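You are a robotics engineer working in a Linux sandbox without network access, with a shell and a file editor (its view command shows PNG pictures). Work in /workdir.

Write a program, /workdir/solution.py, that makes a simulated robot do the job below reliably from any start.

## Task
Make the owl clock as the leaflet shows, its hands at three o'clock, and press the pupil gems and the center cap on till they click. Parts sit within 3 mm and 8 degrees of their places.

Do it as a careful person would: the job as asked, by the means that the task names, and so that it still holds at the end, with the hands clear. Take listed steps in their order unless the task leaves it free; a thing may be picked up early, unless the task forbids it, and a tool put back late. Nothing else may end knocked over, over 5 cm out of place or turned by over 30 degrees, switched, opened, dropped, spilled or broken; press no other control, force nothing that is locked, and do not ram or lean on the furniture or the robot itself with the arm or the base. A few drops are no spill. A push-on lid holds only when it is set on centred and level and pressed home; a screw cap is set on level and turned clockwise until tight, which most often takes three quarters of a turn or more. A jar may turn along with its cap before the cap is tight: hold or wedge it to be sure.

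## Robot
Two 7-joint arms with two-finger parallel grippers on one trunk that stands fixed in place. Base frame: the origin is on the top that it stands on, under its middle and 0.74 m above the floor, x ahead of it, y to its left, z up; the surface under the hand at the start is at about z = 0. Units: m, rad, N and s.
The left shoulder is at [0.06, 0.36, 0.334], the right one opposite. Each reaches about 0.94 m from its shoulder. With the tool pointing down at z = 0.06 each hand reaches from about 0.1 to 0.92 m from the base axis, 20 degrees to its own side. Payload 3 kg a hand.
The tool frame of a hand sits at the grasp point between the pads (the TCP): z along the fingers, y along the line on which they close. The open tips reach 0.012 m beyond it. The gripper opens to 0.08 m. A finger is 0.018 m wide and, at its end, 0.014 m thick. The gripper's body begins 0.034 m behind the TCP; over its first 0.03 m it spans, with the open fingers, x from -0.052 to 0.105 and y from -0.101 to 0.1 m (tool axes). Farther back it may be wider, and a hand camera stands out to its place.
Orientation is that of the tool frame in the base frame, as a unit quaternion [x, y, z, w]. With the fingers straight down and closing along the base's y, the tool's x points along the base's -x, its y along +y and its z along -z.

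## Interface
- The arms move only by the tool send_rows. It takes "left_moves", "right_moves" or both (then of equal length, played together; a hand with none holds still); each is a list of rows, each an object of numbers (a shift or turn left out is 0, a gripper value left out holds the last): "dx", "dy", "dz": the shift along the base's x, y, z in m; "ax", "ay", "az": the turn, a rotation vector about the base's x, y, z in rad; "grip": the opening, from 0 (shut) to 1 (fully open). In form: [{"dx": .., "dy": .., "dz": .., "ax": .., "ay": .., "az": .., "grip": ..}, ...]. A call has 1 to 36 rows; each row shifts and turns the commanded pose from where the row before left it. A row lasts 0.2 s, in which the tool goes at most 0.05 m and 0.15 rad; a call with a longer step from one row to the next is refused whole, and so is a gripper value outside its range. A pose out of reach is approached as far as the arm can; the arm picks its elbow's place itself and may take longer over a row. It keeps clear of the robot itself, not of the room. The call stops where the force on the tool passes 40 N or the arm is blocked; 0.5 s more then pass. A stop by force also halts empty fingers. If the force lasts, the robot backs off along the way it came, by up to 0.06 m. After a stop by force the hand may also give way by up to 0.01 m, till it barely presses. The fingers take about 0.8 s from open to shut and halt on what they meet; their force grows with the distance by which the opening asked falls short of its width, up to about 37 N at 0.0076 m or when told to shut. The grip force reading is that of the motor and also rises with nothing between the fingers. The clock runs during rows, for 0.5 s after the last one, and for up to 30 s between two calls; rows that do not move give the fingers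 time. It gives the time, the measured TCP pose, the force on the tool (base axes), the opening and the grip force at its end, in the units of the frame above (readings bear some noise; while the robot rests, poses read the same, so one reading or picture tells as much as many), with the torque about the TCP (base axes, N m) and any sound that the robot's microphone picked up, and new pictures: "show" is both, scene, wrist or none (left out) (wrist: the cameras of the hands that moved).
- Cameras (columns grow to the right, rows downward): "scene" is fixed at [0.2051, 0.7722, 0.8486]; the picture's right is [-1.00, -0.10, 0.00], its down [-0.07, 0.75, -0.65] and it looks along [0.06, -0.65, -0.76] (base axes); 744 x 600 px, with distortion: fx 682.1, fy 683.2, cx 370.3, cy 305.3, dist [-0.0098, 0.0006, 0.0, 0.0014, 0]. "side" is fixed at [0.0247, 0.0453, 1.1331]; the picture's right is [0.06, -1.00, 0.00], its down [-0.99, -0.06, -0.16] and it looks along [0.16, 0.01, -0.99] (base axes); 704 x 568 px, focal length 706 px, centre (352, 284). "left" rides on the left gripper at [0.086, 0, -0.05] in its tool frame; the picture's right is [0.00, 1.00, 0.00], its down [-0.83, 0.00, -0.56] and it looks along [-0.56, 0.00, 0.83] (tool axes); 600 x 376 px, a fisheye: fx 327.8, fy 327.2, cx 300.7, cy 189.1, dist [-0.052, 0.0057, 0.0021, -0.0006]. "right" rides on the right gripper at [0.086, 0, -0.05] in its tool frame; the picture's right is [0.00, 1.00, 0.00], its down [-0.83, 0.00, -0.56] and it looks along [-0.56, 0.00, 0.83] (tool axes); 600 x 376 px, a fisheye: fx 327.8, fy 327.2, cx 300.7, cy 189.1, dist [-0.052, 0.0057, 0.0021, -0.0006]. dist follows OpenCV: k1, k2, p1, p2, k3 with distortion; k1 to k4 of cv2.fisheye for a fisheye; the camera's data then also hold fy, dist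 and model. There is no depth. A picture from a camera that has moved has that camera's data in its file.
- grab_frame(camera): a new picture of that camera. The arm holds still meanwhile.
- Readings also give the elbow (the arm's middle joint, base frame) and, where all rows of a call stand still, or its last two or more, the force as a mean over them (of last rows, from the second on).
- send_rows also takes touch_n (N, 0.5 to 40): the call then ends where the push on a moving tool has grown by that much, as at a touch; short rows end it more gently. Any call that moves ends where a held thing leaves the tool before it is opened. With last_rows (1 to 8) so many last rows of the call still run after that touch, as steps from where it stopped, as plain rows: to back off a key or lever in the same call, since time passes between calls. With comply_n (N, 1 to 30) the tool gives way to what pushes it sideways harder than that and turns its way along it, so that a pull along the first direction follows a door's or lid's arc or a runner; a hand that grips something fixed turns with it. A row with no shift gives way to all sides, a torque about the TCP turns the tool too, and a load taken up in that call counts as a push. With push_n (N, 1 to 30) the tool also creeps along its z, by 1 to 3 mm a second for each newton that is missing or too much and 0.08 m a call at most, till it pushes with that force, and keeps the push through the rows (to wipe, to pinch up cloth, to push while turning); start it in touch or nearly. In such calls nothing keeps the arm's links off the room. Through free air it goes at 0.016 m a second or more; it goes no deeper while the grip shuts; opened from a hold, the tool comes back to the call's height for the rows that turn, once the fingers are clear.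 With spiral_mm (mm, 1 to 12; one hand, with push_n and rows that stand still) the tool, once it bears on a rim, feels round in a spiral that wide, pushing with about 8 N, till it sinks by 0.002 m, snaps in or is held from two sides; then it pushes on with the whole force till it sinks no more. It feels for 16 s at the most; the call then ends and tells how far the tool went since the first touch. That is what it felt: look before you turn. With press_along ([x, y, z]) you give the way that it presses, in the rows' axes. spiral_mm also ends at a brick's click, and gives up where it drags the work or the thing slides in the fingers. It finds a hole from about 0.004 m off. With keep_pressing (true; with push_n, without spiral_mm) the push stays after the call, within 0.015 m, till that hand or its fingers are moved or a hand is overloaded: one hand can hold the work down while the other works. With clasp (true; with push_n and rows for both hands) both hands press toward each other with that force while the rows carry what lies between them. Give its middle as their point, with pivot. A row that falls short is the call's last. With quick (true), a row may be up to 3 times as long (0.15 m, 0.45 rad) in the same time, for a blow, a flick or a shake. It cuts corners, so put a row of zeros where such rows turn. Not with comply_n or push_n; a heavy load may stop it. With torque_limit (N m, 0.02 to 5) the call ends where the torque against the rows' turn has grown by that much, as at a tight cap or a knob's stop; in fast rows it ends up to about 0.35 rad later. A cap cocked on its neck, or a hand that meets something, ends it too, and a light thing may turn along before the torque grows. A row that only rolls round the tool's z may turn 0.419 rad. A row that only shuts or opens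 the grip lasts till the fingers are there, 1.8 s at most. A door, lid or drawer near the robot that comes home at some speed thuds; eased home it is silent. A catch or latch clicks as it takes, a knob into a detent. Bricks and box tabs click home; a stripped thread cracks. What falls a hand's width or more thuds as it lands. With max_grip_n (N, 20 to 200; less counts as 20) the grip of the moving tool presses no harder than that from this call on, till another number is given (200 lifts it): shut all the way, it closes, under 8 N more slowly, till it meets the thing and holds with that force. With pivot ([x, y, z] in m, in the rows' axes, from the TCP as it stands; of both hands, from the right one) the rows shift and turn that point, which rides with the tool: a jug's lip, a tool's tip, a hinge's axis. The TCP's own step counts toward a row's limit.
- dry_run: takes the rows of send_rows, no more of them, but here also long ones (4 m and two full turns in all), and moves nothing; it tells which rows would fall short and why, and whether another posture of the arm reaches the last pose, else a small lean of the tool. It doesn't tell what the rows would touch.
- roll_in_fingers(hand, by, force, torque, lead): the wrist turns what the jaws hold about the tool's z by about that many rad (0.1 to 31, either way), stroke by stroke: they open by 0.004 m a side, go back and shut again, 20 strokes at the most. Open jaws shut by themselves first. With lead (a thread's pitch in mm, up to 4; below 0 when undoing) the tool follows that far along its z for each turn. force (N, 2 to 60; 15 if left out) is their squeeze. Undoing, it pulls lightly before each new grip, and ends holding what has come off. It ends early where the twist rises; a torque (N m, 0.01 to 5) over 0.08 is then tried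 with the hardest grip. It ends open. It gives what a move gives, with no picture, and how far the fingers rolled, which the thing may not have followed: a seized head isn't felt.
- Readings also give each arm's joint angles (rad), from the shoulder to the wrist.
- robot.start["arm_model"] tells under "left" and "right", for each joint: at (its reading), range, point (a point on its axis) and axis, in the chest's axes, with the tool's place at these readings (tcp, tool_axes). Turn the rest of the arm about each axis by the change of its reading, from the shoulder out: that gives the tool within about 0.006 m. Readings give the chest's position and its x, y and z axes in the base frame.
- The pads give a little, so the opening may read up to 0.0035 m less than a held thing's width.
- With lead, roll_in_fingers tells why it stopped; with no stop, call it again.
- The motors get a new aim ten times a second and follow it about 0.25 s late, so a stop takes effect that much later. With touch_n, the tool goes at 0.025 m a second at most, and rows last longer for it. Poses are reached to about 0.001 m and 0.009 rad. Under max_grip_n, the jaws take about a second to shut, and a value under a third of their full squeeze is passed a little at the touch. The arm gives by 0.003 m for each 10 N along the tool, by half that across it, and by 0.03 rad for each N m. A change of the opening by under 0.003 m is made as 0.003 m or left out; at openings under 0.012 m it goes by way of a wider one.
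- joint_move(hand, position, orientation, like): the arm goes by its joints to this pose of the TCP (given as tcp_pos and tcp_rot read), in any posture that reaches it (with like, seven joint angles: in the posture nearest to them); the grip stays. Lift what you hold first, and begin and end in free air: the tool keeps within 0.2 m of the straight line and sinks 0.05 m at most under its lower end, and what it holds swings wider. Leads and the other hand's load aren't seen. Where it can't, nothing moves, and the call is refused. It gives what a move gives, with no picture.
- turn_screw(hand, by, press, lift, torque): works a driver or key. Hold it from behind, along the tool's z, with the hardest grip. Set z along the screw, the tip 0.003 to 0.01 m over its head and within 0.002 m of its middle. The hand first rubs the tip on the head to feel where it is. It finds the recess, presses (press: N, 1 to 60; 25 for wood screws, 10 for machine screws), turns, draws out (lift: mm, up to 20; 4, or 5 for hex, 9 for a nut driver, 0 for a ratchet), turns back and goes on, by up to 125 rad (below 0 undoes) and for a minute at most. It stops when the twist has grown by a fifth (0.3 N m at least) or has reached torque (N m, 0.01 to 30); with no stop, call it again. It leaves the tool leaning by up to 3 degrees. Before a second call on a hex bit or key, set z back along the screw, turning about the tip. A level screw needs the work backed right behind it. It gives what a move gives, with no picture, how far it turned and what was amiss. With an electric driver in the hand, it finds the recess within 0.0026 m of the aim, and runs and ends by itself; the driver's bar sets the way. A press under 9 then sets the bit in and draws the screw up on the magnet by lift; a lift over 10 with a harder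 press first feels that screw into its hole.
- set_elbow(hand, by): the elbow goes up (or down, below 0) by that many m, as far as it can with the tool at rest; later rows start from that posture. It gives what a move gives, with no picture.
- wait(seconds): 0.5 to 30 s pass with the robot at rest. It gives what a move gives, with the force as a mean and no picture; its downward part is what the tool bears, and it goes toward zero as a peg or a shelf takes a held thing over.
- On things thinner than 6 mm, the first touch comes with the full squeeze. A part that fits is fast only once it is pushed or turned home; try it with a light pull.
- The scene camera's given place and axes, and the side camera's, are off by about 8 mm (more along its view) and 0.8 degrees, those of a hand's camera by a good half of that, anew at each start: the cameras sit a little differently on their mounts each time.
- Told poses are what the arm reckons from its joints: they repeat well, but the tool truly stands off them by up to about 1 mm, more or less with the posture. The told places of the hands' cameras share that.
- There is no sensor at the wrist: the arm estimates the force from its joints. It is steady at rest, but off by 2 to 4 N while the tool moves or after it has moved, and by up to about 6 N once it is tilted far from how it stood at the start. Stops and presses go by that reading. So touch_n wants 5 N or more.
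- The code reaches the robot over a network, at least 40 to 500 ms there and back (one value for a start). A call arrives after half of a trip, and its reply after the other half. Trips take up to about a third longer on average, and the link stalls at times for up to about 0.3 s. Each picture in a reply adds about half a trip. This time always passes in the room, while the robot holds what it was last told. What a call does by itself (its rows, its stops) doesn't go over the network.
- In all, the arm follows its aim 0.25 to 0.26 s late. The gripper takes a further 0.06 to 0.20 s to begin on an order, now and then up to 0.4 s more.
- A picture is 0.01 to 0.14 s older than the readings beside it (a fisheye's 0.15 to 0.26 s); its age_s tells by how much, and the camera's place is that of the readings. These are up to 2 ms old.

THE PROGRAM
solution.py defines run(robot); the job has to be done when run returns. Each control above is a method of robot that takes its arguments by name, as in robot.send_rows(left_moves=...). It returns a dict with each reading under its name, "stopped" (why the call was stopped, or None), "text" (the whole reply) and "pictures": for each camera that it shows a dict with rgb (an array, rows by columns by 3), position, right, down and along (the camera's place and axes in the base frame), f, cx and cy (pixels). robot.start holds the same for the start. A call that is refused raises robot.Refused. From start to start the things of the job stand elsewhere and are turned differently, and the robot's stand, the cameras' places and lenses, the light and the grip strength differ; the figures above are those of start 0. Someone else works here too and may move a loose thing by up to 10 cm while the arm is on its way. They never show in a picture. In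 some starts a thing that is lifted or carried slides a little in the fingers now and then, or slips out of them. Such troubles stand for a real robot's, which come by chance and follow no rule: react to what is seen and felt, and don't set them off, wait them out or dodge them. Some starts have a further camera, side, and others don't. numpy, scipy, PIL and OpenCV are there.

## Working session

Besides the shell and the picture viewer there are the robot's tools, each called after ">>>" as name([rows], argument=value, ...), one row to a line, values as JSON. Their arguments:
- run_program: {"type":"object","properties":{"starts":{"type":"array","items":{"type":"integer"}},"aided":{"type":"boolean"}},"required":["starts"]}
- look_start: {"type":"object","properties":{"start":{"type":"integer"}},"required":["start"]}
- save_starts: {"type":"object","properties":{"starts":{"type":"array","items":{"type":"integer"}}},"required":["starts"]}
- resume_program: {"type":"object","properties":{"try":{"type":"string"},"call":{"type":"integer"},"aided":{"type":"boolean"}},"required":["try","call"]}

Start 0 reads:
time_s: 0.0
left_tcp_pos: [0.4875, 0.2073, 0.3557]
left_tcp_rot: [0.0, 1.0, 0.0, 0.0]
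left_ft_force: [0.0, 0.0, 0.0]
left_wrist_torque: [0.0, 0.0, 0.0]
left_opening: 0.08
left_grasp_force: 0.0
left_joint angles: [0.171, -0.304, 0.161, 2.334, 0.054, 1.108, 0.3]
left_elbow: [0.0411, 0.35, 0.6599]
right_tcp_pos: [0.5377, -0.3042, 0.3229]
right_tcp_rot: [0.0, 1.0, 0.0, 0.0]
right_ft_force: [0.0, 0.0, 0.0]
right_wrist_torque: [0.0, 0.0, 0.0]
right_opening: 0.08
right_grasp_force: 0.1
right_joint angles: [0.049, -0.187, 0.065, 2.307, 0.014, 1.021, 0.105]
right_elbow: [0.082, -0.354, 0.66]
chest position: [-0.0, 0.0, 0.3341]
chest axes: [[1.0, 0.0, 0.0], [0.0, 1.0, 0.0], [0.0, 0.0, 1.0]]
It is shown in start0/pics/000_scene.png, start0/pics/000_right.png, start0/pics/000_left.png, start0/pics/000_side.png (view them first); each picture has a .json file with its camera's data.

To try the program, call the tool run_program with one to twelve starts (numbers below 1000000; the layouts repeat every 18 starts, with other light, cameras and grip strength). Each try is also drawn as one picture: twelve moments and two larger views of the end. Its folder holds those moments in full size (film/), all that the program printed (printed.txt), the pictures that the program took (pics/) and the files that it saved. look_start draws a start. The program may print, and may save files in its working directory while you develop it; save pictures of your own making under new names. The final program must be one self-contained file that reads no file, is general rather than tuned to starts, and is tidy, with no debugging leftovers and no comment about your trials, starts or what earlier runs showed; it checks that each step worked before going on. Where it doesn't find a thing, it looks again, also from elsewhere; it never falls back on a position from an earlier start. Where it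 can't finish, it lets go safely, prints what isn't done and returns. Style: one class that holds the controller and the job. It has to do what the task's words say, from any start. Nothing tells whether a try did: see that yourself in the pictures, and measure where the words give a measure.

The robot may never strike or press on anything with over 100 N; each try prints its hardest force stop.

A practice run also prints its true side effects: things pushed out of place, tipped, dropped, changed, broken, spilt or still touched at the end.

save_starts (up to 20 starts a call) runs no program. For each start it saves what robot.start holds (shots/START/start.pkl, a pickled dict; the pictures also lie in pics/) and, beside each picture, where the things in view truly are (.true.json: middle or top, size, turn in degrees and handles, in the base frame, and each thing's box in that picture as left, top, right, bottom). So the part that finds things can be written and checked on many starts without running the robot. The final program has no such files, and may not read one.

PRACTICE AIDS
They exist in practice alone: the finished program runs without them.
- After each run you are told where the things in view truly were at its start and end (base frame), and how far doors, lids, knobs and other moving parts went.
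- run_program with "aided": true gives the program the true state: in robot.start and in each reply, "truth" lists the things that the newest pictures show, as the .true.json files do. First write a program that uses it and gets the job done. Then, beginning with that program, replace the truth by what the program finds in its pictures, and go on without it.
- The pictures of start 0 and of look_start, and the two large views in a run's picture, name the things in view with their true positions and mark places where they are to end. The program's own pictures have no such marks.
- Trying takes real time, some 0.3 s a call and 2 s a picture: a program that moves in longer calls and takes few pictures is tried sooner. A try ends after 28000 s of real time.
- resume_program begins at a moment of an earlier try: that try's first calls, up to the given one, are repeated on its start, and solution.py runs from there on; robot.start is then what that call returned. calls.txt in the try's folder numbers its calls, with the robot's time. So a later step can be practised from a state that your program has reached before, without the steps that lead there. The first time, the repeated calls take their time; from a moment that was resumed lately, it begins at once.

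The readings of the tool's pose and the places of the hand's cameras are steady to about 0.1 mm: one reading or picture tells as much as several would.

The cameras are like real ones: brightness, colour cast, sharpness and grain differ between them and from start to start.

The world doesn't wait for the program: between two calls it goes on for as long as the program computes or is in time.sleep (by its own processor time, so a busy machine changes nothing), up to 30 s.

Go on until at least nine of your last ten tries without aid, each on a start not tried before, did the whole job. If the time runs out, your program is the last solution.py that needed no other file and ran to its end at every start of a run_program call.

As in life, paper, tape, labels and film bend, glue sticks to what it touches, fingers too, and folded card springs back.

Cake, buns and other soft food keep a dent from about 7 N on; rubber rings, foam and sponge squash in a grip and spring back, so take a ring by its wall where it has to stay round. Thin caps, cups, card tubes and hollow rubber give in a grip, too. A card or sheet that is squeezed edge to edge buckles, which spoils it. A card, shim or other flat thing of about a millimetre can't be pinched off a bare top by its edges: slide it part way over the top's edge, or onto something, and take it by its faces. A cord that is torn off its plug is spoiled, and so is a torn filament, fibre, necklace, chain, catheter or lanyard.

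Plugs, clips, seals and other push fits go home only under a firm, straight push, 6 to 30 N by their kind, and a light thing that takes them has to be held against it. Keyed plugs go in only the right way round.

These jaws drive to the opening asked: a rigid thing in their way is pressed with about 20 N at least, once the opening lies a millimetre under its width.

```bash
cd /workdir; ls -laR . | head -50; cat start0/pics/*.json; nproc; free -g; python3 -c "import cv2, scipy, numpy; print(cv2.__version__, scipy.__version__, numpy.__version__)"
```

```text
.:
total 16
drwxr-xr-x  4 agent agent 4096 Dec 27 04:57 .
drwxr-xr-x 22 root  root  4096 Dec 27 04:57 ..
drwxr-xr-x  2 agent agent 4096 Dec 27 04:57 pics
drwxr-xr-x  3 agent agent 4096 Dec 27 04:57 start0

./pics:
total 8
drwxr-xr-x 2 agent agent 4096 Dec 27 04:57 .
drwxr-xr-x 4 agent agent 4096 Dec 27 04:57 ..

./start0:
total 12
drwxr-xr-x 3 agent agent 4096 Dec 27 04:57 .
drwxr-xr-x 4 agent agent 4096 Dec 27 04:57 ..
drwxr-xr-x 2 agent agent 4096 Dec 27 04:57 pics

./start0/pics:
total 1812
drwxr-xr-x 2 agent agent   4096 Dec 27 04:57 .
drwxr-xr-x 3 agent agent   4096 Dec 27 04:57 ..
-rw-r--r-- 1 agent agent    271 Jan  1  1970 000_left.json
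-rw-r--r-- 1 agent agent 315583 Jan  1  1970 000_left.png
-rw-r--r-- 1 agent agent    271 Jan  1  1970 000_right.json
-rw-r--r-- 1 agent agent 296641 Jan  1  1970 000_right.png
-rw-r--r-- 1 agent agent    274 Jan  1  1970 000_scene.json
-rw-r--r-- 1 agent agent 633061 Jan  1  1970 000_scene.png
-rw-r--r-- 1 agent agent    195 Jan  1  1970 000_side.json
-rw-r--r-- 1 agent agent 573630 Jan  1  1970 000_side.png
{"position": [0.4016, 0.2079, 0.4058], "right": [-0.0008, 1.0, -0.0003], "down": [0.8269, 0.0008, 0.5622], "along": [0.5622, 0.0002, -0.8269], "f": 327.8, "cx": 300.7, "cy": 189.1, "fy": 327.2, "dist": [-0.052, 0.0057, 0.0021, -0.0006], "model": "fisheye", "age_s": 0.18}{"position": [0.4518, -0.3034, 0.3723], "right": [-0.0004, 1.0, -0.0001], "down": [0.8271, 0.0004, 0.562], "along": [0.562, 0.0001, -0.8271], "f": 327.8, "cx": 300.7, "cy": 189.1, "fy": 327.2, "dist": [-0.052, 0.0057, 0.0021, -0.0006], "model": "fisheye", "age_s": 0.184}{"position": [0.2051, 0.7722, 0.8486], "right": [-0.9953, -0.0966, 0.0], "down": [-0.0732, 0.7539, -0.6529], "along": [0.0631, -0.6499, -0.7574], "f": 682.1, "cx": 370.3, "cy": 305.3, "fy": 683.2, "dist": [-0.0098, 0.0006, 0.0, 0.0014, 0], "model": "radial", "age_s": 0.034}{"position": [0.0247, 0.0453, 1.1331], "right": [0.058, -0.9983, 0.0], "down": [-0.986, -0.0573, -0.1563], "along": [0.156, 0.0091, -0.9877], "f": 706.3, "cx": 352.0, "cy": 284.0, "age_s": 0.031}2
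               total        used        free      shared  buff/cache   available
Mem:               3           0           3           0           0           3
Swap:              0           0           0
4.12.0 1.16.1 2.3.5
```

View /workdir/start0/pics/000_scene.png

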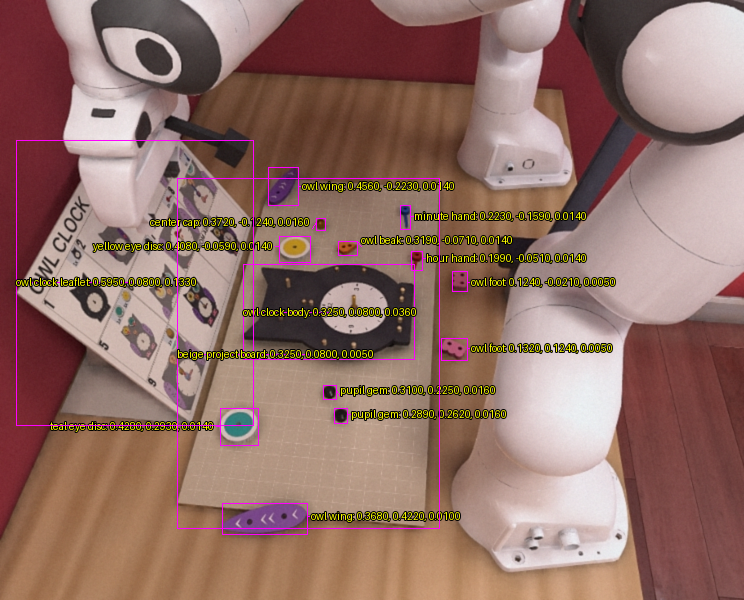

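View /workdir/start0/pics/000_side.png

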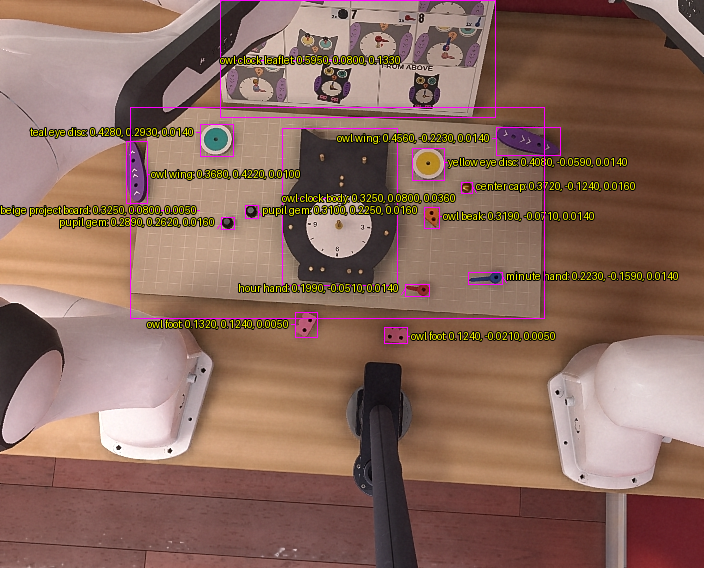

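View /workdir/start0/pics/000_left.png

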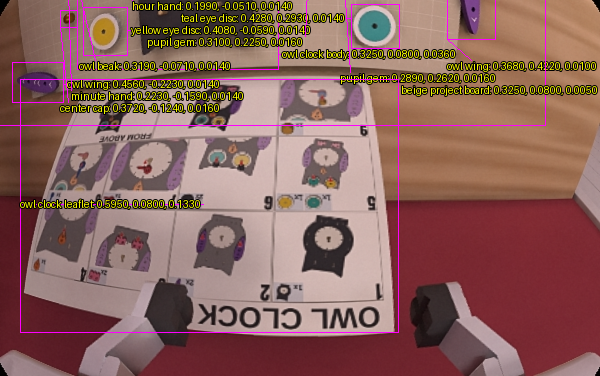

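View /workdir/start0/pics/000_right.png

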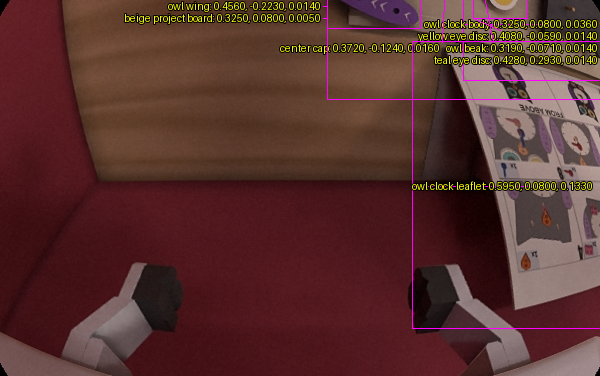

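>>> save_starts(starts=[0,1,2,3,4,5,6,7,8,9,10,11,12,13,14,15,16,17])

```text
shots/0: start.pkl, pics/000_scene.true.json, pics/000_right.true.json, pics/000_left.true.json, pics/000_side.true.json
shots/1: start.pkl, pics/000_scene.true.json, pics/000_right.true.json, pics/000_left.true.json, pics/000_side.true.json
shots/2: start.pkl, pics/000_scene.true.json, pics/000_right.true.json, pics/000_left.true.json, pics/000_side.true.json
shots/3: start.pkl, pics/000_scene.true.json, pics/000_right.true.json, pics/000_left.true.json, pics/000_side.true.json
shots/4: start.pkl, pics/000_scene.true.json, pics/000_right.true.json, pics/000_left.true.json, pics/000_side.true.json
shots/5: start.pkl, pics/000_scene.true.json, pics/000_right.true.json, pics/000_left.true.json, pics/000_side.true.json
shots/6: start.pkl, pics/000_scene.true.json, pics/000_right.true.json, pics/000_left.true.json, pics/000_side.true.json
shots/7: start.pkl, pics/000_scene.true.json, pics/000_right.true.json, pics/000_left.true.json, pics/000_side.true.json
shots/8: start.pkl, pics/000_scene.true.json, pics/000_right.true.json, pics/000_left.true.json, pics/000_side.true.json
shots/9: start.pkl, pics/000_scene.true.json, pics/000_right.true.json, pics/000_left.true.json, pics/000_side.true.json
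shots/10: start.pkl, pics/000_scene.true.json, pics/000_right.true.json, pics/000_left.true.json, pics/000_side.true.json
shots/11: start.pkl, pics/000_scene.true.json, pics/000_right.true.json, pics/000_left.true.json, pics/000_side.true.json
shots/12: start.pkl, pics/000_scene.true.json, pics/000_right.true.json, pics/000_left.true.json, pics/000_side.true.json
shots/13: start.pkl, pics/000_scene.true.json, pics/000_right.true.json, pics/000_left.true.json, pics/000_side.true.json
shots/14: start.pkl, pics/000_scene.true.json, pics/000_right.true.json, pics/000_left.true.json, pics/000_side.true.json
shots/15: start.pkl, pics/000_scene.true.json, pics/000_right.true.json, pics/000_left.true.json, pics/000_side.true.json
shots/16: start.pkl, pics/000_scene.true.json, pics/000_right.true.json, pics/000_left.true.json, pics/000_side.true.json
shots/17: start.pkl, pics/000_scene.true.json, pics/000_right.true.json, pics/000_left.true.json, pics/000_side.true.json
```

```bash
cd /workdir; ls shots/0 shots/0/pics; cat shots/0/pics/000_side.true.json; echo; python3 -c "
import pickle
d=pickle.load(open('shots/0/start.pkl','rb'))
for k,v in d.items():
    if k=='pictures':
        for c,p in v.items(): print(c,{a:(b if a!='rgb' else b.shape) for a,b in p.items()})
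    else: print(k,v)
"
```

```text
shots/0:
pics
start.pkl

shots/0/pics:
000_left.json
000_left.png
000_left.true.json
000_right.json
000_right.png
000_right.true.json
000_scene.json
000_scene.png
000_scene.true.json
000_side.json
000_side.png
000_side.true.json
{"time_s": 0.0, "things": [{"name": "owl clock body", "centre": [0.325, 0.08, 0.036], "size": [0.183, 0.251, 0.053], "yaw": -90.0, "tilt": 0, "foot_top_z": [0.009, 0.062], "box": [282, 128, 397, 285]}, {"name": "owl wing", "centre": [0.368, 0.422, 0.01], "size": [0.033, 0.108, 0.009], "yaw": 105.0, "tilt": 18, "foot_top_z": [-0.003, 0.023], "box": [126, 141, 147, 203]}, {"name": "yellow eye disc", "centre": [0.408, -0.059, 0.014], "size": [0.052, 0.052, 0.009], "yaw": -165.0, "tilt": 0, "foot_top_z": [0.009, 0.018], "box": [412, 148, 444, 180]}, {"name": "owl foot", "centre": [0.124, -0.021, 0.005], "size": [0.036, 0.023, 0.009], "yaw": 88.0, "tilt": 0, "foot_top_z": [0.0, 0.009], "box": [384, 327, 407, 343]}, {"name": "owl wing", "centre": [0.456, -0.223, 0.014], "size": [0.033, 0.108, 0.009], "yaw": -15.0, "tilt": 0, "foot_top_z": [0.009, 0.018], "box": [496, 127, 560, 155]}, {"name": "teal eye disc", "centre": [0.428, 0.293, 0.014], "size": [0.052, 0.052, 0.009], "yaw": -19.0, "tilt": 0, "foot_top_z": [0.009, 0.018], "box": [200, 124, 233, 156]}, {"name": "owl foot", "centre": [0.132, 0.124, 0.005], "size": [0.036, 0.023, 0.009], "yaw": 154.0, "tilt": 0, "foot_top_z": [0.0, 0.009], "box": [295, 312, 317, 337]}, {"name": "owl beak", "centre": [0.319, -0.071, 0.014], "size": [0.024, 0.035, 0.009], "yaw": -70.0, "tilt": 0, "foot_top_z": [0.009, 0.018], "box": [424, 207, 439, 228]}, {"name": "hour hand", "centre": [0.199, -0.051, 0.014], "size": [0.018, 0.039, 0.009], "yaw": -7.0, "tilt": 0, "foot_top_z": [0.009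, 0.018], "box": [405, 284, 429, 296]}, {"name": "minute hand", "centre": [0.223, -0.159, 0.014], "size": [0.018, 0.053, 0.009], "yaw": 8.0, "tilt": 0, "foot_top_z": [0.009, 0.018], "box": [468, 272, 502, 284]}, {"name": "pupil gem", "centre": [0.31, 0.225, 0.016], "size": [0.019, 0.019, 0.013], "yaw": -90.0, "tilt": 0, "foot_top_z": [0.009, 0.022], "box": [245, 205, 258, 218]}, {"name": "pupil gem", "centre": [0.289, 0.262, 0.016], "size": [0.019, 0.019, 0.013], "yaw": -166.0, "tilt": 0, "foot_top_z": [0.009, 0.022], "box": [221, 217, 234, 229]}, {"name": "center cap", "centre": [0.372, -0.124, 0.016], "size": [0.016, 0.016, 0.014], "yaw": 48.0, "tilt": 0, "foot_top_z": [0.009, 0.023], "box": [461, 182, 472, 193]}, {"name": "owl clock leaflet", "centre": [0.595, 0.08, 0.133], "size": [0.42, 0.193, 0.265], "yaw": -90.0, "tilt": 0, "foot_top_z": [0.0, 0.265], "box": [220, 0, 495, 117]}, {"name": "beige project board", "centre": [0.325, 0.08, 0.005], "size": [0.66, 0.32, 0.009], "yaw": -90.0, "tilt": 0, "foot_top_z": [0.0, 0.009], "box": [130, 107, 544, 318]}]}
stopped None
text time_s: 0.0
left_tcp_pos: [0.4875, 0.2073, 0.3557]
left_tcp_rot: [0.0, 1.0, 0.0, 0.0]
left_ft_force: [0.0, 0.0, 0.0]
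left_wrist_torque: [0.0, 0.0, 0.0]
left_opening: 0.08
left_grasp_force: 0.0
left_joint angles: [0.171, -0.304, 0.161, 2.334, 0.054, 1.108, 0.3]
left_elbow: [0.0411, 0.35, 0.6599]
right_tcp_pos: [0.5377, -0.3042, 0.3229]
right_tcp_rot: [0.0, 1.0, 0.0, 0.0]
right_ft_force: [0.0, 0.0, 0.0]
right_wrist_torque: [0.0, 0.0, 0.0]
right_opening: 0.08
right_grasp_force: 0.1
right_joint angles: [0.049, -0.187, 0.065, 2.307, 0.014, 1.021, 0.105]
right_elbow: [0.082, -0.354, 0.66]
chest position: [-0.0, 0.0, 0.3341]
chest axes: [[1.0, 0.0, 0.0], [0.0, 1.0, 0.0], [0.0, 0.0, 1.0]]
time_s 0.0
left_tcp_pos [0.4875, 0.2073, 0.3557]
left_tcp_rot [0.0, 1.0, 0.0, 0.0]
left_ft_force [0.0, 0.0, 0.0]
left_wrist_torque [0.0, 0.0, 0.0]
left_opening 0.08
left_grasp_force 0.0
left_joint angles [0.171, -0.304, 0.161, 2.334, 0.054, 1.108, 0.3]
left_elbow [0.0411, 0.35, 0.6599]
right_tcp_pos [0.5377, -0.3042, 0.3229]
right_tcp_rot [0.0, 1.0, 0.0, 0.0]
right_ft_force [0.0, 0.0, 0.0]
right_wrist_torque [0.0, 0.0, 0.0]
right_opening 0.08
right_grasp_force 0.1
right_joint angles [0.049, -0.187, 0.065, 2.307, 0.014, 1.021, 0.105]
right_elbow [0.082, -0.354, 0.66]
chest position [-0.0, 0.0, 0.3341]
chest axes [[1.0, 0.0, 0.0], [0.0, 1.0, 0.0], [0.0, 0.0, 1.0]]
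scene {'position': array([0.2051, 0.7722, 0.8486]), 'right': array([-0.9953, -0.0966,  0.    ]), 'down': array([-0.0732,  0.7539, -0.6529]), 'along': array([ 0.0631, -0.6499, -0.7574]), 'f': 682.1, 'cx': 370.3, 'cy': 305.3, 'fy': 683.2, 'dist': array([-0.0098,  0.0006,  0.    ,  0.0014,  0.    ]), 'model': 'radial', 'age_s': 0.034, 'rgb': (600, 744, 3)}
right {'position': array([ 0.4518, -0.3034,  0.3723]), 'right': array([-4.e-04,  1.e+00, -1.e-04]), 'down': array([8.271e-01, 4.000e-04, 5.620e-01]), 'along': array([ 5.620e-01,  1.000e-04, -8.271e-01]), 'f': 327.8, 'cx': 300.7, 'cy': 189.1, 'fy': 327.2, 'dist': array([-0.052 ,  0.0057,  0.0021, -0.0006]), 'model': 'fisheye', 'age_s': 0.184, 'rgb': (376, 600, 3)}
left {'position': array([0.4016, 0.2079, 0.4058]), 'right': array([-8.e-04,  1.e+00, -3.e-04]), 'down': array([8.269e-01, 8.000e-04, 5.622e-01]), 'along': array([ 5.622e-01,  2.000e-04, -8.269e-01]), 'f': 327.8, 'cx': 300.7, 'cy': 189.1, 'fy': 327.2, 'dist': array([-0.052 ,  0.0057,  0.0021, -0.0006]), 'model': 'fisheye', 'age_s': 0.18, 'rgb': (376, 600, 3)}
side {'position': array([0.0247, 0.0453, 1.1331]), 'right': array([ 0.058 , -0.9983,  0.    ]), 'down': array([-0.986 , -0.0573, -0.1563]), 'along': array([ 0.156 ,  0.0091, -0.9877]), 'f': 706.3, 'cx': 352.0, 'cy': 284.0, 'age_s': 0.031, 'rgb': (568, 704, 3)}
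arm_model {'left': {'at': [0.17069, -0.30421, 0.1604, 2.33333, 0.05358, 1.10846, 0.30037], 'range': [[-2.86234, 2.86234], [-1.72788, 1.72788], [-2.86234, 2.86234], [0.10472, 3.03687], [-2.86234, 2.86234], [-0.57596, 3.12414], [-3.64774, 2.07694]], 'point': [[0.06, 0.36, 0.0], [0.06, 0.36, 0.0], [-0.0333, 0.3761, 0.3015], [0.041, 0.3499, 0.3259], [0.4033, 0.2333, 0.2288], [0.4033, 0.2333, 0.2288], [0.4874, 0.2072, 0.1218]], 'axis': [[0.0, 0.0, -1.0], [0.1698, 0.9855, 0.0], [0.2953, -0.0509, -0.9541], [0.3177, 0.947, 0.0478], [-0.8555, 0.2646, 0.4451], [0.2954, 0.9554, -0.0001], [-0.0009, 0.0004, 1.0]], 'slides': [False, False, False, False, False, False, False], 'tcp': [0.4875, 0.2072, 0.0218], 'tool_axes': [[-1.0, -0.0005, -0.0009], [-0.0005, 1.0, -0.0004], [0.0009, -0.0004, -1.0]]}, 'right': {'at': [0.04869, -0.18745, 0.06528, 2.30698, 0.01414, 1.02119, 0.10542], 'range': [[-2.86234, 2.86234], [-1.72788, 1.72788], [-2.86234, 2.86234], [0.10472, 3.03687], [-2.86234, 2.86234], [-0.57596, 3.12414], [-3.64774, 2.07694]], 'point': [[0.06, -0.36, 0.0], [0.06, -0.36, 0.0], [0.0012, -0.3629, 0.3105], [0.0817, -0.3535, 0.3258], [0.4501, -0.3134, 0.1958], [0.4501, -0.3134, 0.1958], [0.5377, -0.3041, 0.0889]], 'axis': [[0.0, 0.0, 1.0], [-0.0486, 0.9988, 0.0], [-0.1861, -0.0091, 0.9825], [-0.1126, 0.9936, -0.0122], [0.8483, 0.0898, -0.5219], [-0.1053, 0.9944, -0.0001], [0.0006, 0.0, -1.0]], 'slides': [False, False, False, False, False, False, False], 'tcp': [0.5378, -0.3041, -0.0111], 'tool_axes': [[-1.0, 0.0, -0.0006], [0.0, 1.0, 0.0], [0.0006, 0.0, -1.0]]}}
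```

```bash
cd /workdir; cat > /tmp/sum.py <<'E'
import json,glob,pickle
for s in range(18):
    d=pickle.load(open(f'shots/{s}/start.pkl','rb'))
    th={}
    print('== start',s,list(d['pictures'].keys()),d['left_tcp_pos'],d['right_tcp_pos'], d['chest position'], d['pictures']['scene']['position'])
    for c in ['scene','side','left','right']:
        try: t=json.load(open(f'shots/{s}/pics/000_{c}.true.json'))
        except: continue
        for x in t['things']:
            th[(x['name'],tuple(x['centre']))]=x
    for k in sorted(th):
        x=th[k]; print('  ',x['name'][:16].ljust(16),x['centre'],x['size'] if s<2 else '',x['yaw'],x['tilt'] or '',x['foot_top_z'] if x['tilt'] else '')
E
python3 /tmp/sum.py
```

```text
== start 0 ['scene', 'right', 'left', 'side'] [0.4875, 0.2073, 0.3557] [0.5377, -0.3042, 0.3229] [-0.0, 0.0, 0.3341] [0.2051 0.7722 0.8486]
   beige project bo [0.325, 0.08, 0.005] [0.66, 0.32, 0.009] -90.0  
   center cap       [0.372, -0.124, 0.016] [0.016, 0.016, 0.014] 48.0  
   hour hand        [0.199, -0.051, 0.014] [0.018, 0.039, 0.009] -7.0  
   minute hand      [0.223, -0.159, 0.014] [0.018, 0.053, 0.009] 8.0  
   owl beak         [0.319, -0.071, 0.014] [0.024, 0.035, 0.009] -70.0  
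   owl clock body   [0.325, 0.08, 0.036] [0.183, 0.251, 0.053] -90.0  
   owl clock leafle [0.595, 0.08, 0.133] [0.42, 0.193, 0.265] -90.0  
   owl foot         [0.124, -0.021, 0.005] [0.036, 0.023, 0.009] 88.0  
   owl foot         [0.132, 0.124, 0.005] [0.036, 0.023, 0.009] 154.0  
   owl wing         [0.368, 0.422, 0.01] [0.033, 0.108, 0.009] 105.0 18 [-0.003, 0.023]
   owl wing         [0.456, -0.223, 0.014] [0.033, 0.108, 0.009] -15.0  
   pupil gem        [0.289, 0.262, 0.016] [0.019, 0.019, 0.013] -166.0  
   pupil gem        [0.31, 0.225, 0.016] [0.019, 0.019, 0.013] -90.0  
   teal eye disc    [0.428, 0.293, 0.014] [0.052, 0.052, 0.009] -19.0  
   yellow eye disc  [0.408, -0.059, 0.014] [0.052, 0.052, 0.009] -165.0  
== start 1 ['scene', 'right', 'left', 'side'] [0.6038, 0.1008, 0.2973] [0.476, -0.3385, 0.2613] [-0.0, 0.0001, 0.334] [0.4186 0.6266 0.7343]
   beige project bo [0.325, -0.02, 0.005] [0.66, 0.32, 0.009] -90.0  
   center cap       [0.348, -0.212, 0.016] [0.016, 0.016, 0.014] -173.0  
   hour hand        [0.153, -0.195, 0.006] [0.018, 0.039, 0.009] 85.0 90 [-0.007, 0.02]
   minute hand      [0.254, -0.289, 0.014] [0.018, 0.053, 0.009] -172.0  
   owl beak         [0.319, -0.17, 0.014] [0.024, 0.035, 0.009] -70.0  
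   owl clock body   [0.325, -0.02, 0.036] [0.183, 0.251, 0.053] -90.0  
   owl clock leafle [0.595, -0.02, 0.133] [0.42, 0.193, 0.265] -90.0  
   owl foot         [0.127, 0.018, 0.005] [0.036, 0.023, 0.009] 95.0  
   owl foot         [0.188, 0.272, 0.014] [0.036, 0.023, 0.009] -166.0  
   owl wing         [0.297, 0.234, 0.014] [0.033, 0.108, 0.009] 104.0  
   owl wing         [0.379, -0.282, 0.014] [0.033, 0.108, 0.009] -105.0  
   pupil gem        [0.273, 0.148, 0.016] [0.019, 0.019, 0.013] 120.0  
   pupil gem        [0.31, 0.125, 0.016] [0.019, 0.019, 0.013] -90.0  
   teal eye disc    [0.4, 0.155, 0.014] [0.052, 0.052, 0.009] -90.0  
   yellow eye disc  [0.4, -0.195, 0.014] [0.052, 0.052, 0.009] -90.0  
== start 2 ['scene', 'right', 'left', 'side'] [0.5691, 0.1221, 0.2966] [0.5574, -0.3515, 0.3659] [0.0001, 0.0, 0.3338] [-0.096  -0.0072  0.8809]
   beige project bo [0.325, -0.02, 0.005]  -90.0  
   center cap       [0.32, -0.225, 0.016]  -90.0  
   hour hand        [0.119, -0.113, 0.005]  -23.0  
   minute hand      [0.212, -0.249, 0.014]  -113.0  
   owl beak         [0.355, -0.183, 0.014]  40.0  
   owl clock body   [0.325, -0.02, 0.036]  -90.0  
   owl clock leafle [0.595, -0.02, 0.133]  -90.0  
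   owl foot         [0.159, 0.094, 0.012]  19.0 22 [0.0, 0.023]
   owl foot         [0.167, 0.212, 0.014]  143.0  
   owl wing         [0.298, -0.348, 0.014]  53.0  
   owl wing         [0.41, 0.304, 0.014]  81.0  
   pupil gem        [0.285, 0.109, 0.016]  163.0  
   pupil gem        [0.305, 0.148, 0.016]  -166.0  
   teal eye disc    [0.432, 0.159, 0.014]  -172.0  
   yellow eye disc  [0.424, -0.212, 0.014]  -73.0  
== start 3 ['scene', 'right', 'left', 'side'] [0.5571, 0.0536, 0.3528] [0.3993, -0.3671, 0.3359] [0.0, 0.0, 0.3341] [0.2936 0.5741 0.8642]
   beige project bo [0.325, -0.02, 0.005]  -90.0  
   center cap       [0.375, -0.234, 0.016]  45.0  
   hour hand        [0.223, -0.14, 0.014]  -108.0  
   minute hand      [0.245, -0.309, 0.014]  -13.0  
   owl beak         [0.319, -0.171, 0.014]  -70.0  
   owl clock body   [0.325, -0.02, 0.036]  -90.0  
   owl clock leafle [0.599, 0.059, 0.133]  -90.0  
   owl foot         [0.166, -0.074, 0.014]  -21.0  
   owl foot         [0.261, 0.211, 0.014]  134.0  
   owl wing         [0.288, 0.295, 0.014]  133.0  
   owl wing         [0.422, -0.324, 0.014]  -171.0  
   pupil gem        [0.29, 0.121, 0.016]  -76.0  
   pupil gem        [0.31, 0.18, 0.016]  -90.0  
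   teal eye disc    [0.442, 0.173, 0.014]  99.0  
   yellow eye disc  [0.395, -0.177, 0.014]  -85.0  
== start 4 ['scene', 'right', 'left', 'side'] [0.5489, 0.0414, 0.3165] [0.4448, -0.3399, 0.3156] [-0.0, -0.0002, 0.3339] [0.3729 0.8213 1.0488]
   beige project bo [0.325, -0.02, 0.005]  -90.0  
   center cap       [0.32, -0.225, 0.016]  -90.0  
   hour hand        [0.206, -0.166, 0.014]  -98.0  
   minute hand      [0.172, -0.223, 0.014]  173.0  
   owl beak         [0.319, -0.17, 0.014]  -70.0  
   owl clock body   [0.325, -0.02, 0.036]  -90.0  
   owl clock leafle [0.595, -0.02, 0.133]  -90.0  
   owl foot         [0.162, -0.124, 0.013]  -169.0 27 [0.0, 0.026]
   owl foot         [0.199, 0.189, 0.014]  -123.0  
   owl wing         [0.374, -0.35, 0.014]  171.0 10 [0.0, 0.028]
   owl wing         [0.382, 0.271, 0.014]  -48.0  
   pupil gem        [0.276, 0.098, 0.016]  -41.0  
   pupil gem        [0.311, 0.134, 0.016]  86.0  
   teal eye disc    [0.375, 0.12, 0.014]  -65.0  
   yellow eye disc  [0.43, -0.177, 0.014]  34.0  
== start 5 ['scene', 'right', 'left', 'side'] [0.5305, 0.4356, 0.3108] [0.5447, -0.0581, 0.2694] [0.0, 0.0001, 0.334] [0.3462 0.7637 0.8462]
   beige project bo [0.325, 0.08, 0.005]  -90.0  
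   center cap       [0.32, -0.125, 0.016]  -90.0  
   hour hand        [0.178, -0.049, 0.014]  102.0  
   minute hand      [0.153, -0.135, 0.01]  50.0 17 [-0.002, 0.022]
   owl beak         [0.362, -0.114, 0.014]  178.0  
   owl clock body   [0.325, 0.08, 0.036]  -90.0  
   owl clock leafle [0.596, 0.064, 0.133]  -90.0  
   owl foot         [0.035, 0.223, 0.005]  -54.0  
   owl foot         [0.138, 0.24, 0.005]  -41.0  
   owl wing         [0.377, -0.233, 0.014]  -157.0  
   owl wing         [0.439, 0.335, 0.014]  89.0  
   pupil gem        [0.272, 0.269, 0.016]  77.0  
   pupil gem        [0.31, 0.225, 0.016]  -90.0  
   teal eye disc    [0.424, 0.256, 0.014]  -7.0  
   yellow eye disc  [0.429, -0.072, 0.014]  125.0  
== start 6 ['scene', 'right', 'left', 'side'] [0.5308, 0.2792, 0.2984] [0.6372, -0.2412, 0.324] [-0.0003, 0.0001, 0.3342] [0.3139 0.8646 0.3275]
   center cap       [0.336, -0.233, 0.016]  -49.0  
   hour hand        [0.127, -0.138, 0.005]  -124.0  
   minute hand      [0.08, -0.247, 0.005]  117.0  
   owl beak         [0.319, -0.171, 0.014]  -70.0  
   owl clock body   [0.325, -0.02, 0.036]  -90.0  
   owl clock leafle [0.595, -0.02, 0.133]  -90.0  
   owl foot         [0.174, 0.247, 0.014]  30.0  
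   owl foot         [0.247, 0.315, 0.012]  -162.0 30 [-0.001, 0.024]
   owl wing         [0.337, 0.29, 0.014]  0.0  
   owl wing         [0.416, -0.35, 0.014]  -26.0  
   pupil gem        [0.274, 0.159, 0.016]  126.0  
   pupil gem        [0.305, 0.099, 0.016]  -19.0  
   teal eye disc    [0.405, 0.186, 0.014]  83.0  
   yellow eye disc  [0.435, -0.222, 0.014]  -13.0  
== start 7 ['scene', 'right', 'left', 'side'] [0.5372, 0.2105, 0.3382] [0.4615, -0.1506, 0.3676] [0.0, -0.0001, 0.334] [0.3971 0.7167 0.6814]
   beige project bo [0.325, -0.02, 0.005]  -90.0  
   center cap       [0.32, -0.225, 0.016]  -90.0  
   hour hand        [0.154, -0.147, 0.01]  64.0 19 [-0.001, 0.021]
   minute hand      [0.171, -0.24, 0.014]  17.0  
   owl beak         [0.407, -0.141, 0.014]  93.0  
   owl clock body   [0.325, -0.02, 0.036]  -90.0  
   owl clock leafle [0.595, -0.02, 0.133]  -90.0  
   owl foot         [0.166, 0.231, 0.014]  -33.0  
   owl foot         [0.235, 0.276, 0.014]  -142.0  
   owl wing         [0.338, -0.336, 0.014]  106.0  
   owl wing         [0.379, 0.315, 0.013]  158.0 10 [-0.001, 0.027]
   pupil gem        [0.295, 0.143, 0.016]  147.0  
   pupil gem        [0.31, 0.18, 0.016]  -90.0  
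   teal eye disc    [0.371, 0.144, 0.014]  154.0  
   yellow eye disc  [0.448, -0.215, 0.014]  29.0  
== start 8 ['scene', 'right', 'left', 'side'] [0.5184, 0.1703, 0.3478] [0.5406, -0.3349, 0.3179] [-0.0, 0.0001, 0.3338] [-0.0957 -0.0054  0.881 ]
   beige project bo [0.325, -0.02, 0.005]  -90.0  
   center cap       [0.32, -0.225, 0.016]  -90.0  
   hour hand        [0.152, -0.177, 0.01]  71.0 17 [-0.001, 0.02]
   minute hand      [0.163, -0.245, 0.013]  -153.0 43 [-0.002, 0.028]
   owl beak         [0.465, -0.172, 0.014]  128.0  
   owl clock body   [0.325, -0.02, 0.036]  -90.0  
   owl clock leafle [0.599, -0.025, 0.133]  -90.0  
   owl foot         [0.129, 0.107, 0.005]  -78.0  
   owl foot         [0.208, 0.27, 0.014]  65.0  
   owl wing         [0.297, 0.316, 0.013]  -12.0 9 [-0.001, 0.026]
   owl wing         [0.347, -0.338, 0.014]  125.0  
   pupil gem        [0.278, 0.154, 0.016]  -126.0  
   pupil gem        [0.294, 0.116, 0.016]  -169.0  
   teal eye disc    [0.414, 0.199, 0.014]  -63.0  
   yellow eye disc  [0.4, -0.195, 0.014]  -90.0  
== start 9 ['scene', 'right', 'left', 'side'] [0.521, 0.3682, 0.3031] [0.5421, -0.1357, 0.3148] [-0.0001, -0.0001, 0.3341] [0.3067 0.6874 0.8659]
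   beige project bo [0.325, 0.08, 0.005]  -90.0  
   center cap       [0.32, -0.125, 0.016]  -90.0  
   hour hand        [0.164, -0.053, 0.014]  105.0  
   minute hand      [0.077, -0.094, 0.005]  40.0  
   owl beak         [0.319, -0.07, 0.014]  -70.0  
   owl clock body   [0.325, 0.08, 0.036]  -90.0  
   owl clock leafle [0.6, 0.077, 0.133]  -91.0  
   owl foot         [0.137, 0.205, 0.005]  138.0  
   owl foot         [0.262, 0.205, 0.014]  14.0  
   owl wing         [0.417, -0.181, 0.014]  -6.0  
   owl wing         [0.424, 0.394, 0.014]  -29.0  
   pupil gem        [0.303, 0.304, 0.016]  38.0  
   pupil gem        [0.31, 0.225, 0.016]  -90.0  
   teal eye disc    [0.39, 0.217, 0.014]  -166.0  
   yellow eye disc  [0.394, -0.074, 0.014]  6.0  
== start 10 ['scene', 'right', 'left', 'side'] [0.5069, 0.2271, 0.307] [0.5622, -0.2254, 0.3165] [-0.0001, -0.0, 0.3341] [ 0.4272 -0.5476  0.8543]
   beige project bo [0.325, -0.02, 0.005]  -90.0  
   center cap       [0.34, -0.219, 0.016]  -94.0  
   hour hand        [0.061, -0.168, 0.005]  103.0  
   minute hand      [0.272, -0.229, 0.014]  -150.0  
   owl beak         [0.319, -0.17, 0.014]  -70.0  
   owl clock body   [0.325, -0.02, 0.036]  -90.0  
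   owl clock leafle [0.595, -0.02, 0.133]  -90.0  
   owl foot         [0.115, 0.147, 0.005]  -76.0  
   owl foot         [0.23, 0.254, 0.014]  167.0  
   owl wing         [0.38, -0.31, 0.014]  116.0  
   owl wing         [0.387, 0.273, 0.014]  -132.0  
   pupil gem        [0.281, 0.165, 0.016]  28.0  
   pupil gem        [0.31, 0.125, 0.016]  -90.0  
   teal eye disc    [0.422, 0.136, 0.014]  -128.0  
   yellow eye disc  [0.441, -0.219, 0.014]  -166.0  
== start 11 ['scene', 'right', 'left', 'side'] [0.5102, 0.1539, 0.2936] [0.5317, -0.3422, 0.3187] [-0.0001, -0.0001, 0.3339] [-0.0981  0.0084  0.8794]
   beige project bo [0.325, -0.02, 0.005]  -90.0  
   center cap       [0.328, -0.192, 0.016]  -141.0  
   hour hand        [0.219, -0.15, 0.014]  -177.0  
   minute hand      [0.189, -0.25, 0.014]  -43.0  
   owl beak         [0.46, -0.188, 0.014]  -92.0  
   owl clock body   [0.325, -0.02, 0.036]  -90.0  
   owl clock leafle [0.595, -0.02, 0.133]  -90.0  
   owl foot         [0.074, 0.162, 0.005]  -37.0  
   owl foot         [0.257, 0.186, 0.014]  -146.0  
   owl wing         [0.294, 0.278, 0.014]  23.0  
   owl wing         [0.36, -0.325, 0.014]  68.0  
   pupil gem        [0.31, 0.125, 0.016]  -90.0  
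   pupil gem        [0.31, 0.18, 0.016]  -90.0  
   teal eye disc    [0.403, 0.125, 0.014]  -87.0  
   yellow eye disc  [0.4, -0.195, 0.014]  -90.0  
== start 12 ['scene', 'right', 'left', 'side'] [0.522, 0.4217, 0.2962] [0.5547, -0.0779, 0.3113] [-0.0002, 0.0002, 0.3342] [-0.1377 -0.3637  0.8298]
   beige project bo [0.325, 0.18, 0.005]  -90.0  
   center cap       [0.32, -0.025, 0.016]  -90.0  
   hour hand        [0.204, 0.025, 0.014]  -120.0  
   minute hand      [0.162, -0.063, 0.014]  19.0  
   owl beak         [0.319, 0.03, 0.014]  -70.0  
   owl clock body   [0.325, 0.18, 0.036]  -90.0  
   owl clock leafle [0.595, 0.18, 0.133]  -90.0  
   owl foot         [0.112, 0.073, 0.005]  98.0  
   owl foot         [0.166, 0.177, 0.014]  -125.0  
   owl wing         [0.343, 0.457, 0.014]  89.0  
   owl wing         [0.401, -0.138, 0.014]  139.0  
   pupil gem        [0.273, 0.363, 0.016]  -56.0  
   pupil gem        [0.31, 0.38, 0.016]  -90.0  
   teal eye disc    [0.437, 0.353, 0.014]  -148.0  
   yellow eye disc  [0.442, 0.022, 0.014]  -32.0  
== start 13 ['scene', 'right', 'left', 'side'] [0.5933, 0.1108, 0.3561] [0.596, -0.3236, 0.3358] [-0.0001, 0.0001, 0.3338] [-0.0936  0.008   0.8829]
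   center cap       [0.32, -0.225, 0.016]  -90.0  
   hour hand        [0.15, -0.074, 0.009]  98.0 15 [0.0, 0.019]
   minute hand      [0.252, -0.169, 0.014]  146.0  
   owl beak         [0.319, -0.171, 0.014]  -70.0  
   owl clock body   [0.325, -0.02, 0.036]  -90.0  
   owl clock leafle [0.595, -0.02, 0.133]  -90.0  
   owl foot         [0.146, 0.015, 0.005]  173.0  
   owl foot         [0.179, 0.229, 0.014]  36.0  
   owl wing         [0.405, 0.322, 0.012]  169.0 8 [0.0, 0.024]
   owl wing         [0.432, -0.308, 0.014]  -34.0  
   pupil gem        [0.288, 0.112, 0.016]  140.0  
   pupil gem        [0.303, 0.27, 0.016]  109.0  
   teal eye disc    [0.316, 0.174, 0.014]  -131.0  
   yellow eye disc  [0.436, -0.155, 0.014]  89.0  
== start 14 ['scene', 'right', 'left', 'side'] [0.5359, 0.3048, 0.353] [0.584, -0.1757, 0.3405] [0.0, 0.0, 0.334] [0.23   0.8031 0.6581]
   center cap       [0.32, -0.125, 0.016]  -90.0  
   hour hand        [0.257, -0.056, 0.014]  -104.0  
   minute hand      [0.104, -0.054, 0.005]  65.0  
   owl beak         [0.319, -0.071, 0.014]  -70.0  
   owl clock body   [0.325, 0.08, 0.036]  -90.0  
   owl clock leafle [0.595, 0.08, 0.133]  -90.0  
   owl foot         [0.156, 0.206, 0.01]  -77.0 24 [-0.001, 0.02]
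   owl foot         [0.157, 0.069, 0.01]  102.0 25 [0.0, 0.021]
   owl wing         [0.311, -0.249, 0.014]  151.0 11 [-0.001, 0.029]
   owl wing         [0.418, 0.35, 0.014]  -46.0  
   pupil gem        [0.287, 0.217, 0.016]  31.0  
   pupil gem        [0.31, 0.28, 0.016]  -90.0  
   teal eye disc    [0.44, 0.226, 0.014]  10.0  
   yellow eye disc  [0.394, -0.128, 0.014]  -59.0  
== start 15 ['scene', 'right', 'left', 'side'] [0.4936, 0.4861, 0.3145] [0.5542, -0.077, 0.3295] [0.0, -0.0, 0.334] [0.4066 0.909  0.6425]
   beige project bo [0.325, 0.08, 0.005]  -90.0  
   center cap       [0.32, -0.125, 0.016]  -90.0  
   hour hand        [0.236, -0.07, 0.014]  -90.0  
   minute hand      [0.166, -0.1, 0.014]  134.0  
   owl beak         [0.357, -0.064, 0.014]  -115.0  
   owl clock body   [0.325, 0.08, 0.036]  -90.0  
   owl clock leafle [0.603, 0.07, 0.133]  -90.0  
   owl foot         [0.047, 0.22, 0.005]  69.0  
   owl foot         [0.253, 0.346, 0.014]  -94.0  
   owl wing         [0.402, -0.236, 0.014]  37.0  
   owl wing         [0.42, 0.359, 0.014]  -17.0  
   pupil gem        [0.284, 0.23, 0.016]  180.0  
   pupil gem        [0.31, 0.28, 0.016]  -90.0  
   teal eye disc    [0.373, 0.219, 0.014]  -72.0  
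   yellow eye disc  [0.442, -0.082, 0.014]  -137.0  
== start 16 ['scene', 'right', 'left', 'side'] [0.6135, 0.1501, 0.2905] [0.4981, -0.4504, 0.2814] [0.0001, 0.0001, 0.3341] [0.2758 0.6978 0.6622]
   center cap       [0.32, -0.275, 0.016]  -90.0  
   hour hand        [0.264, -0.213, 0.014]  0.0  
   minute hand      [0.21, -0.322, 0.014]  -48.0  
   owl beak         [0.343, -0.216, 0.014]  -93.0  
   owl clock body   [0.325, -0.07, 0.036]  -90.0  
   owl clock leafle [0.595, -0.07, 0.133]  -90.0  
   owl foot         [0.182, 0.235, 0.014]  -5.0  
   owl foot         [0.253, 0.096, 0.014]  -118.0  
   owl wing         [0.315, 0.242, 0.014]  -119.0  
   owl wing         [0.416, -0.326, 0.014]  -85.0  
   pupil gem        [0.295, 0.113, 0.016]  1.0  
   pupil gem        [0.31, 0.075, 0.016]  -90.0  
   teal eye disc    [0.383, 0.134, 0.014]  -12.0  
   yellow eye disc  [0.4, -0.245, 0.014]  -90.0  
== start 17 ['scene', 'right', 'left', 'side'] [0.6137, 0.3357, 0.2703] [0.5807, -0.1307, 0.2886] [0.0001, -0.0001, 0.3342] [0.2827 0.7012 0.8615]
   beige project bo [0.325, 0.08, 0.005]  -90.0  
   center cap       [0.32, -0.125, 0.016]  -90.0  
   hour hand        [0.229, -0.076, 0.014]  -21.0  
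   minute hand      [0.279, -0.269, 0.006]  170.0 90 [-0.007, 0.019]
   owl beak         [0.319, -0.071, 0.014]  -70.0  
   owl clock body   [0.325, 0.08, 0.036]  -90.0  
   owl clock leafle [0.595, 0.08, 0.133]  -90.0  
   owl foot         [0.082, 0.186, 0.005]  98.0  
   owl foot         [0.251, 0.33, 0.014]  -52.0  
   owl wing         [0.359, 0.411, 0.013]  13.0 10 [-0.001, 0.028]
   owl wing         [0.384, -0.218, 0.014]  -62.0  
   pupil gem        [0.31, 0.225, 0.016]  -90.0  
   pupil gem        [0.31, 0.28, 0.016]  -90.0  
   teal eye disc    [0.4, 0.255, 0.014]  -90.0  
   yellow eye disc  [0.431, -0.114, 0.014]  -14.0  
```

```bash
cd /workdir; mkdir -p /tmp/v; python3 -c "
import cv2,numpy as np
for c in ['side','scene']:
  for k in range(2):
    ims=[cv2.resize(cv2.imread(f'shots/{s}/pics/000_{c}.png'),(660,532)) for s in range(9*k,9*k+9)]
    for i,im in enumerate(ims): cv2.putText(im,str(9*k+i),(10,30),0,1,(0,255,0),2)
    cv2.imwrite(f'/tmp/v/{c}{k}.png',np.vstack([np.hstack(ims[3*r:3*r+3]) for r in range(3)]))
im=cv2.imread('shots/0/pics/000_left.png')
cv2.imwrite('/tmp/v/l.png',cv2.resize(im[::-1,::-1],None,fx=2.6,fy=2.6,interpolation=cv2.INTER_CUBIC))
"
```

```text
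(no output)
```

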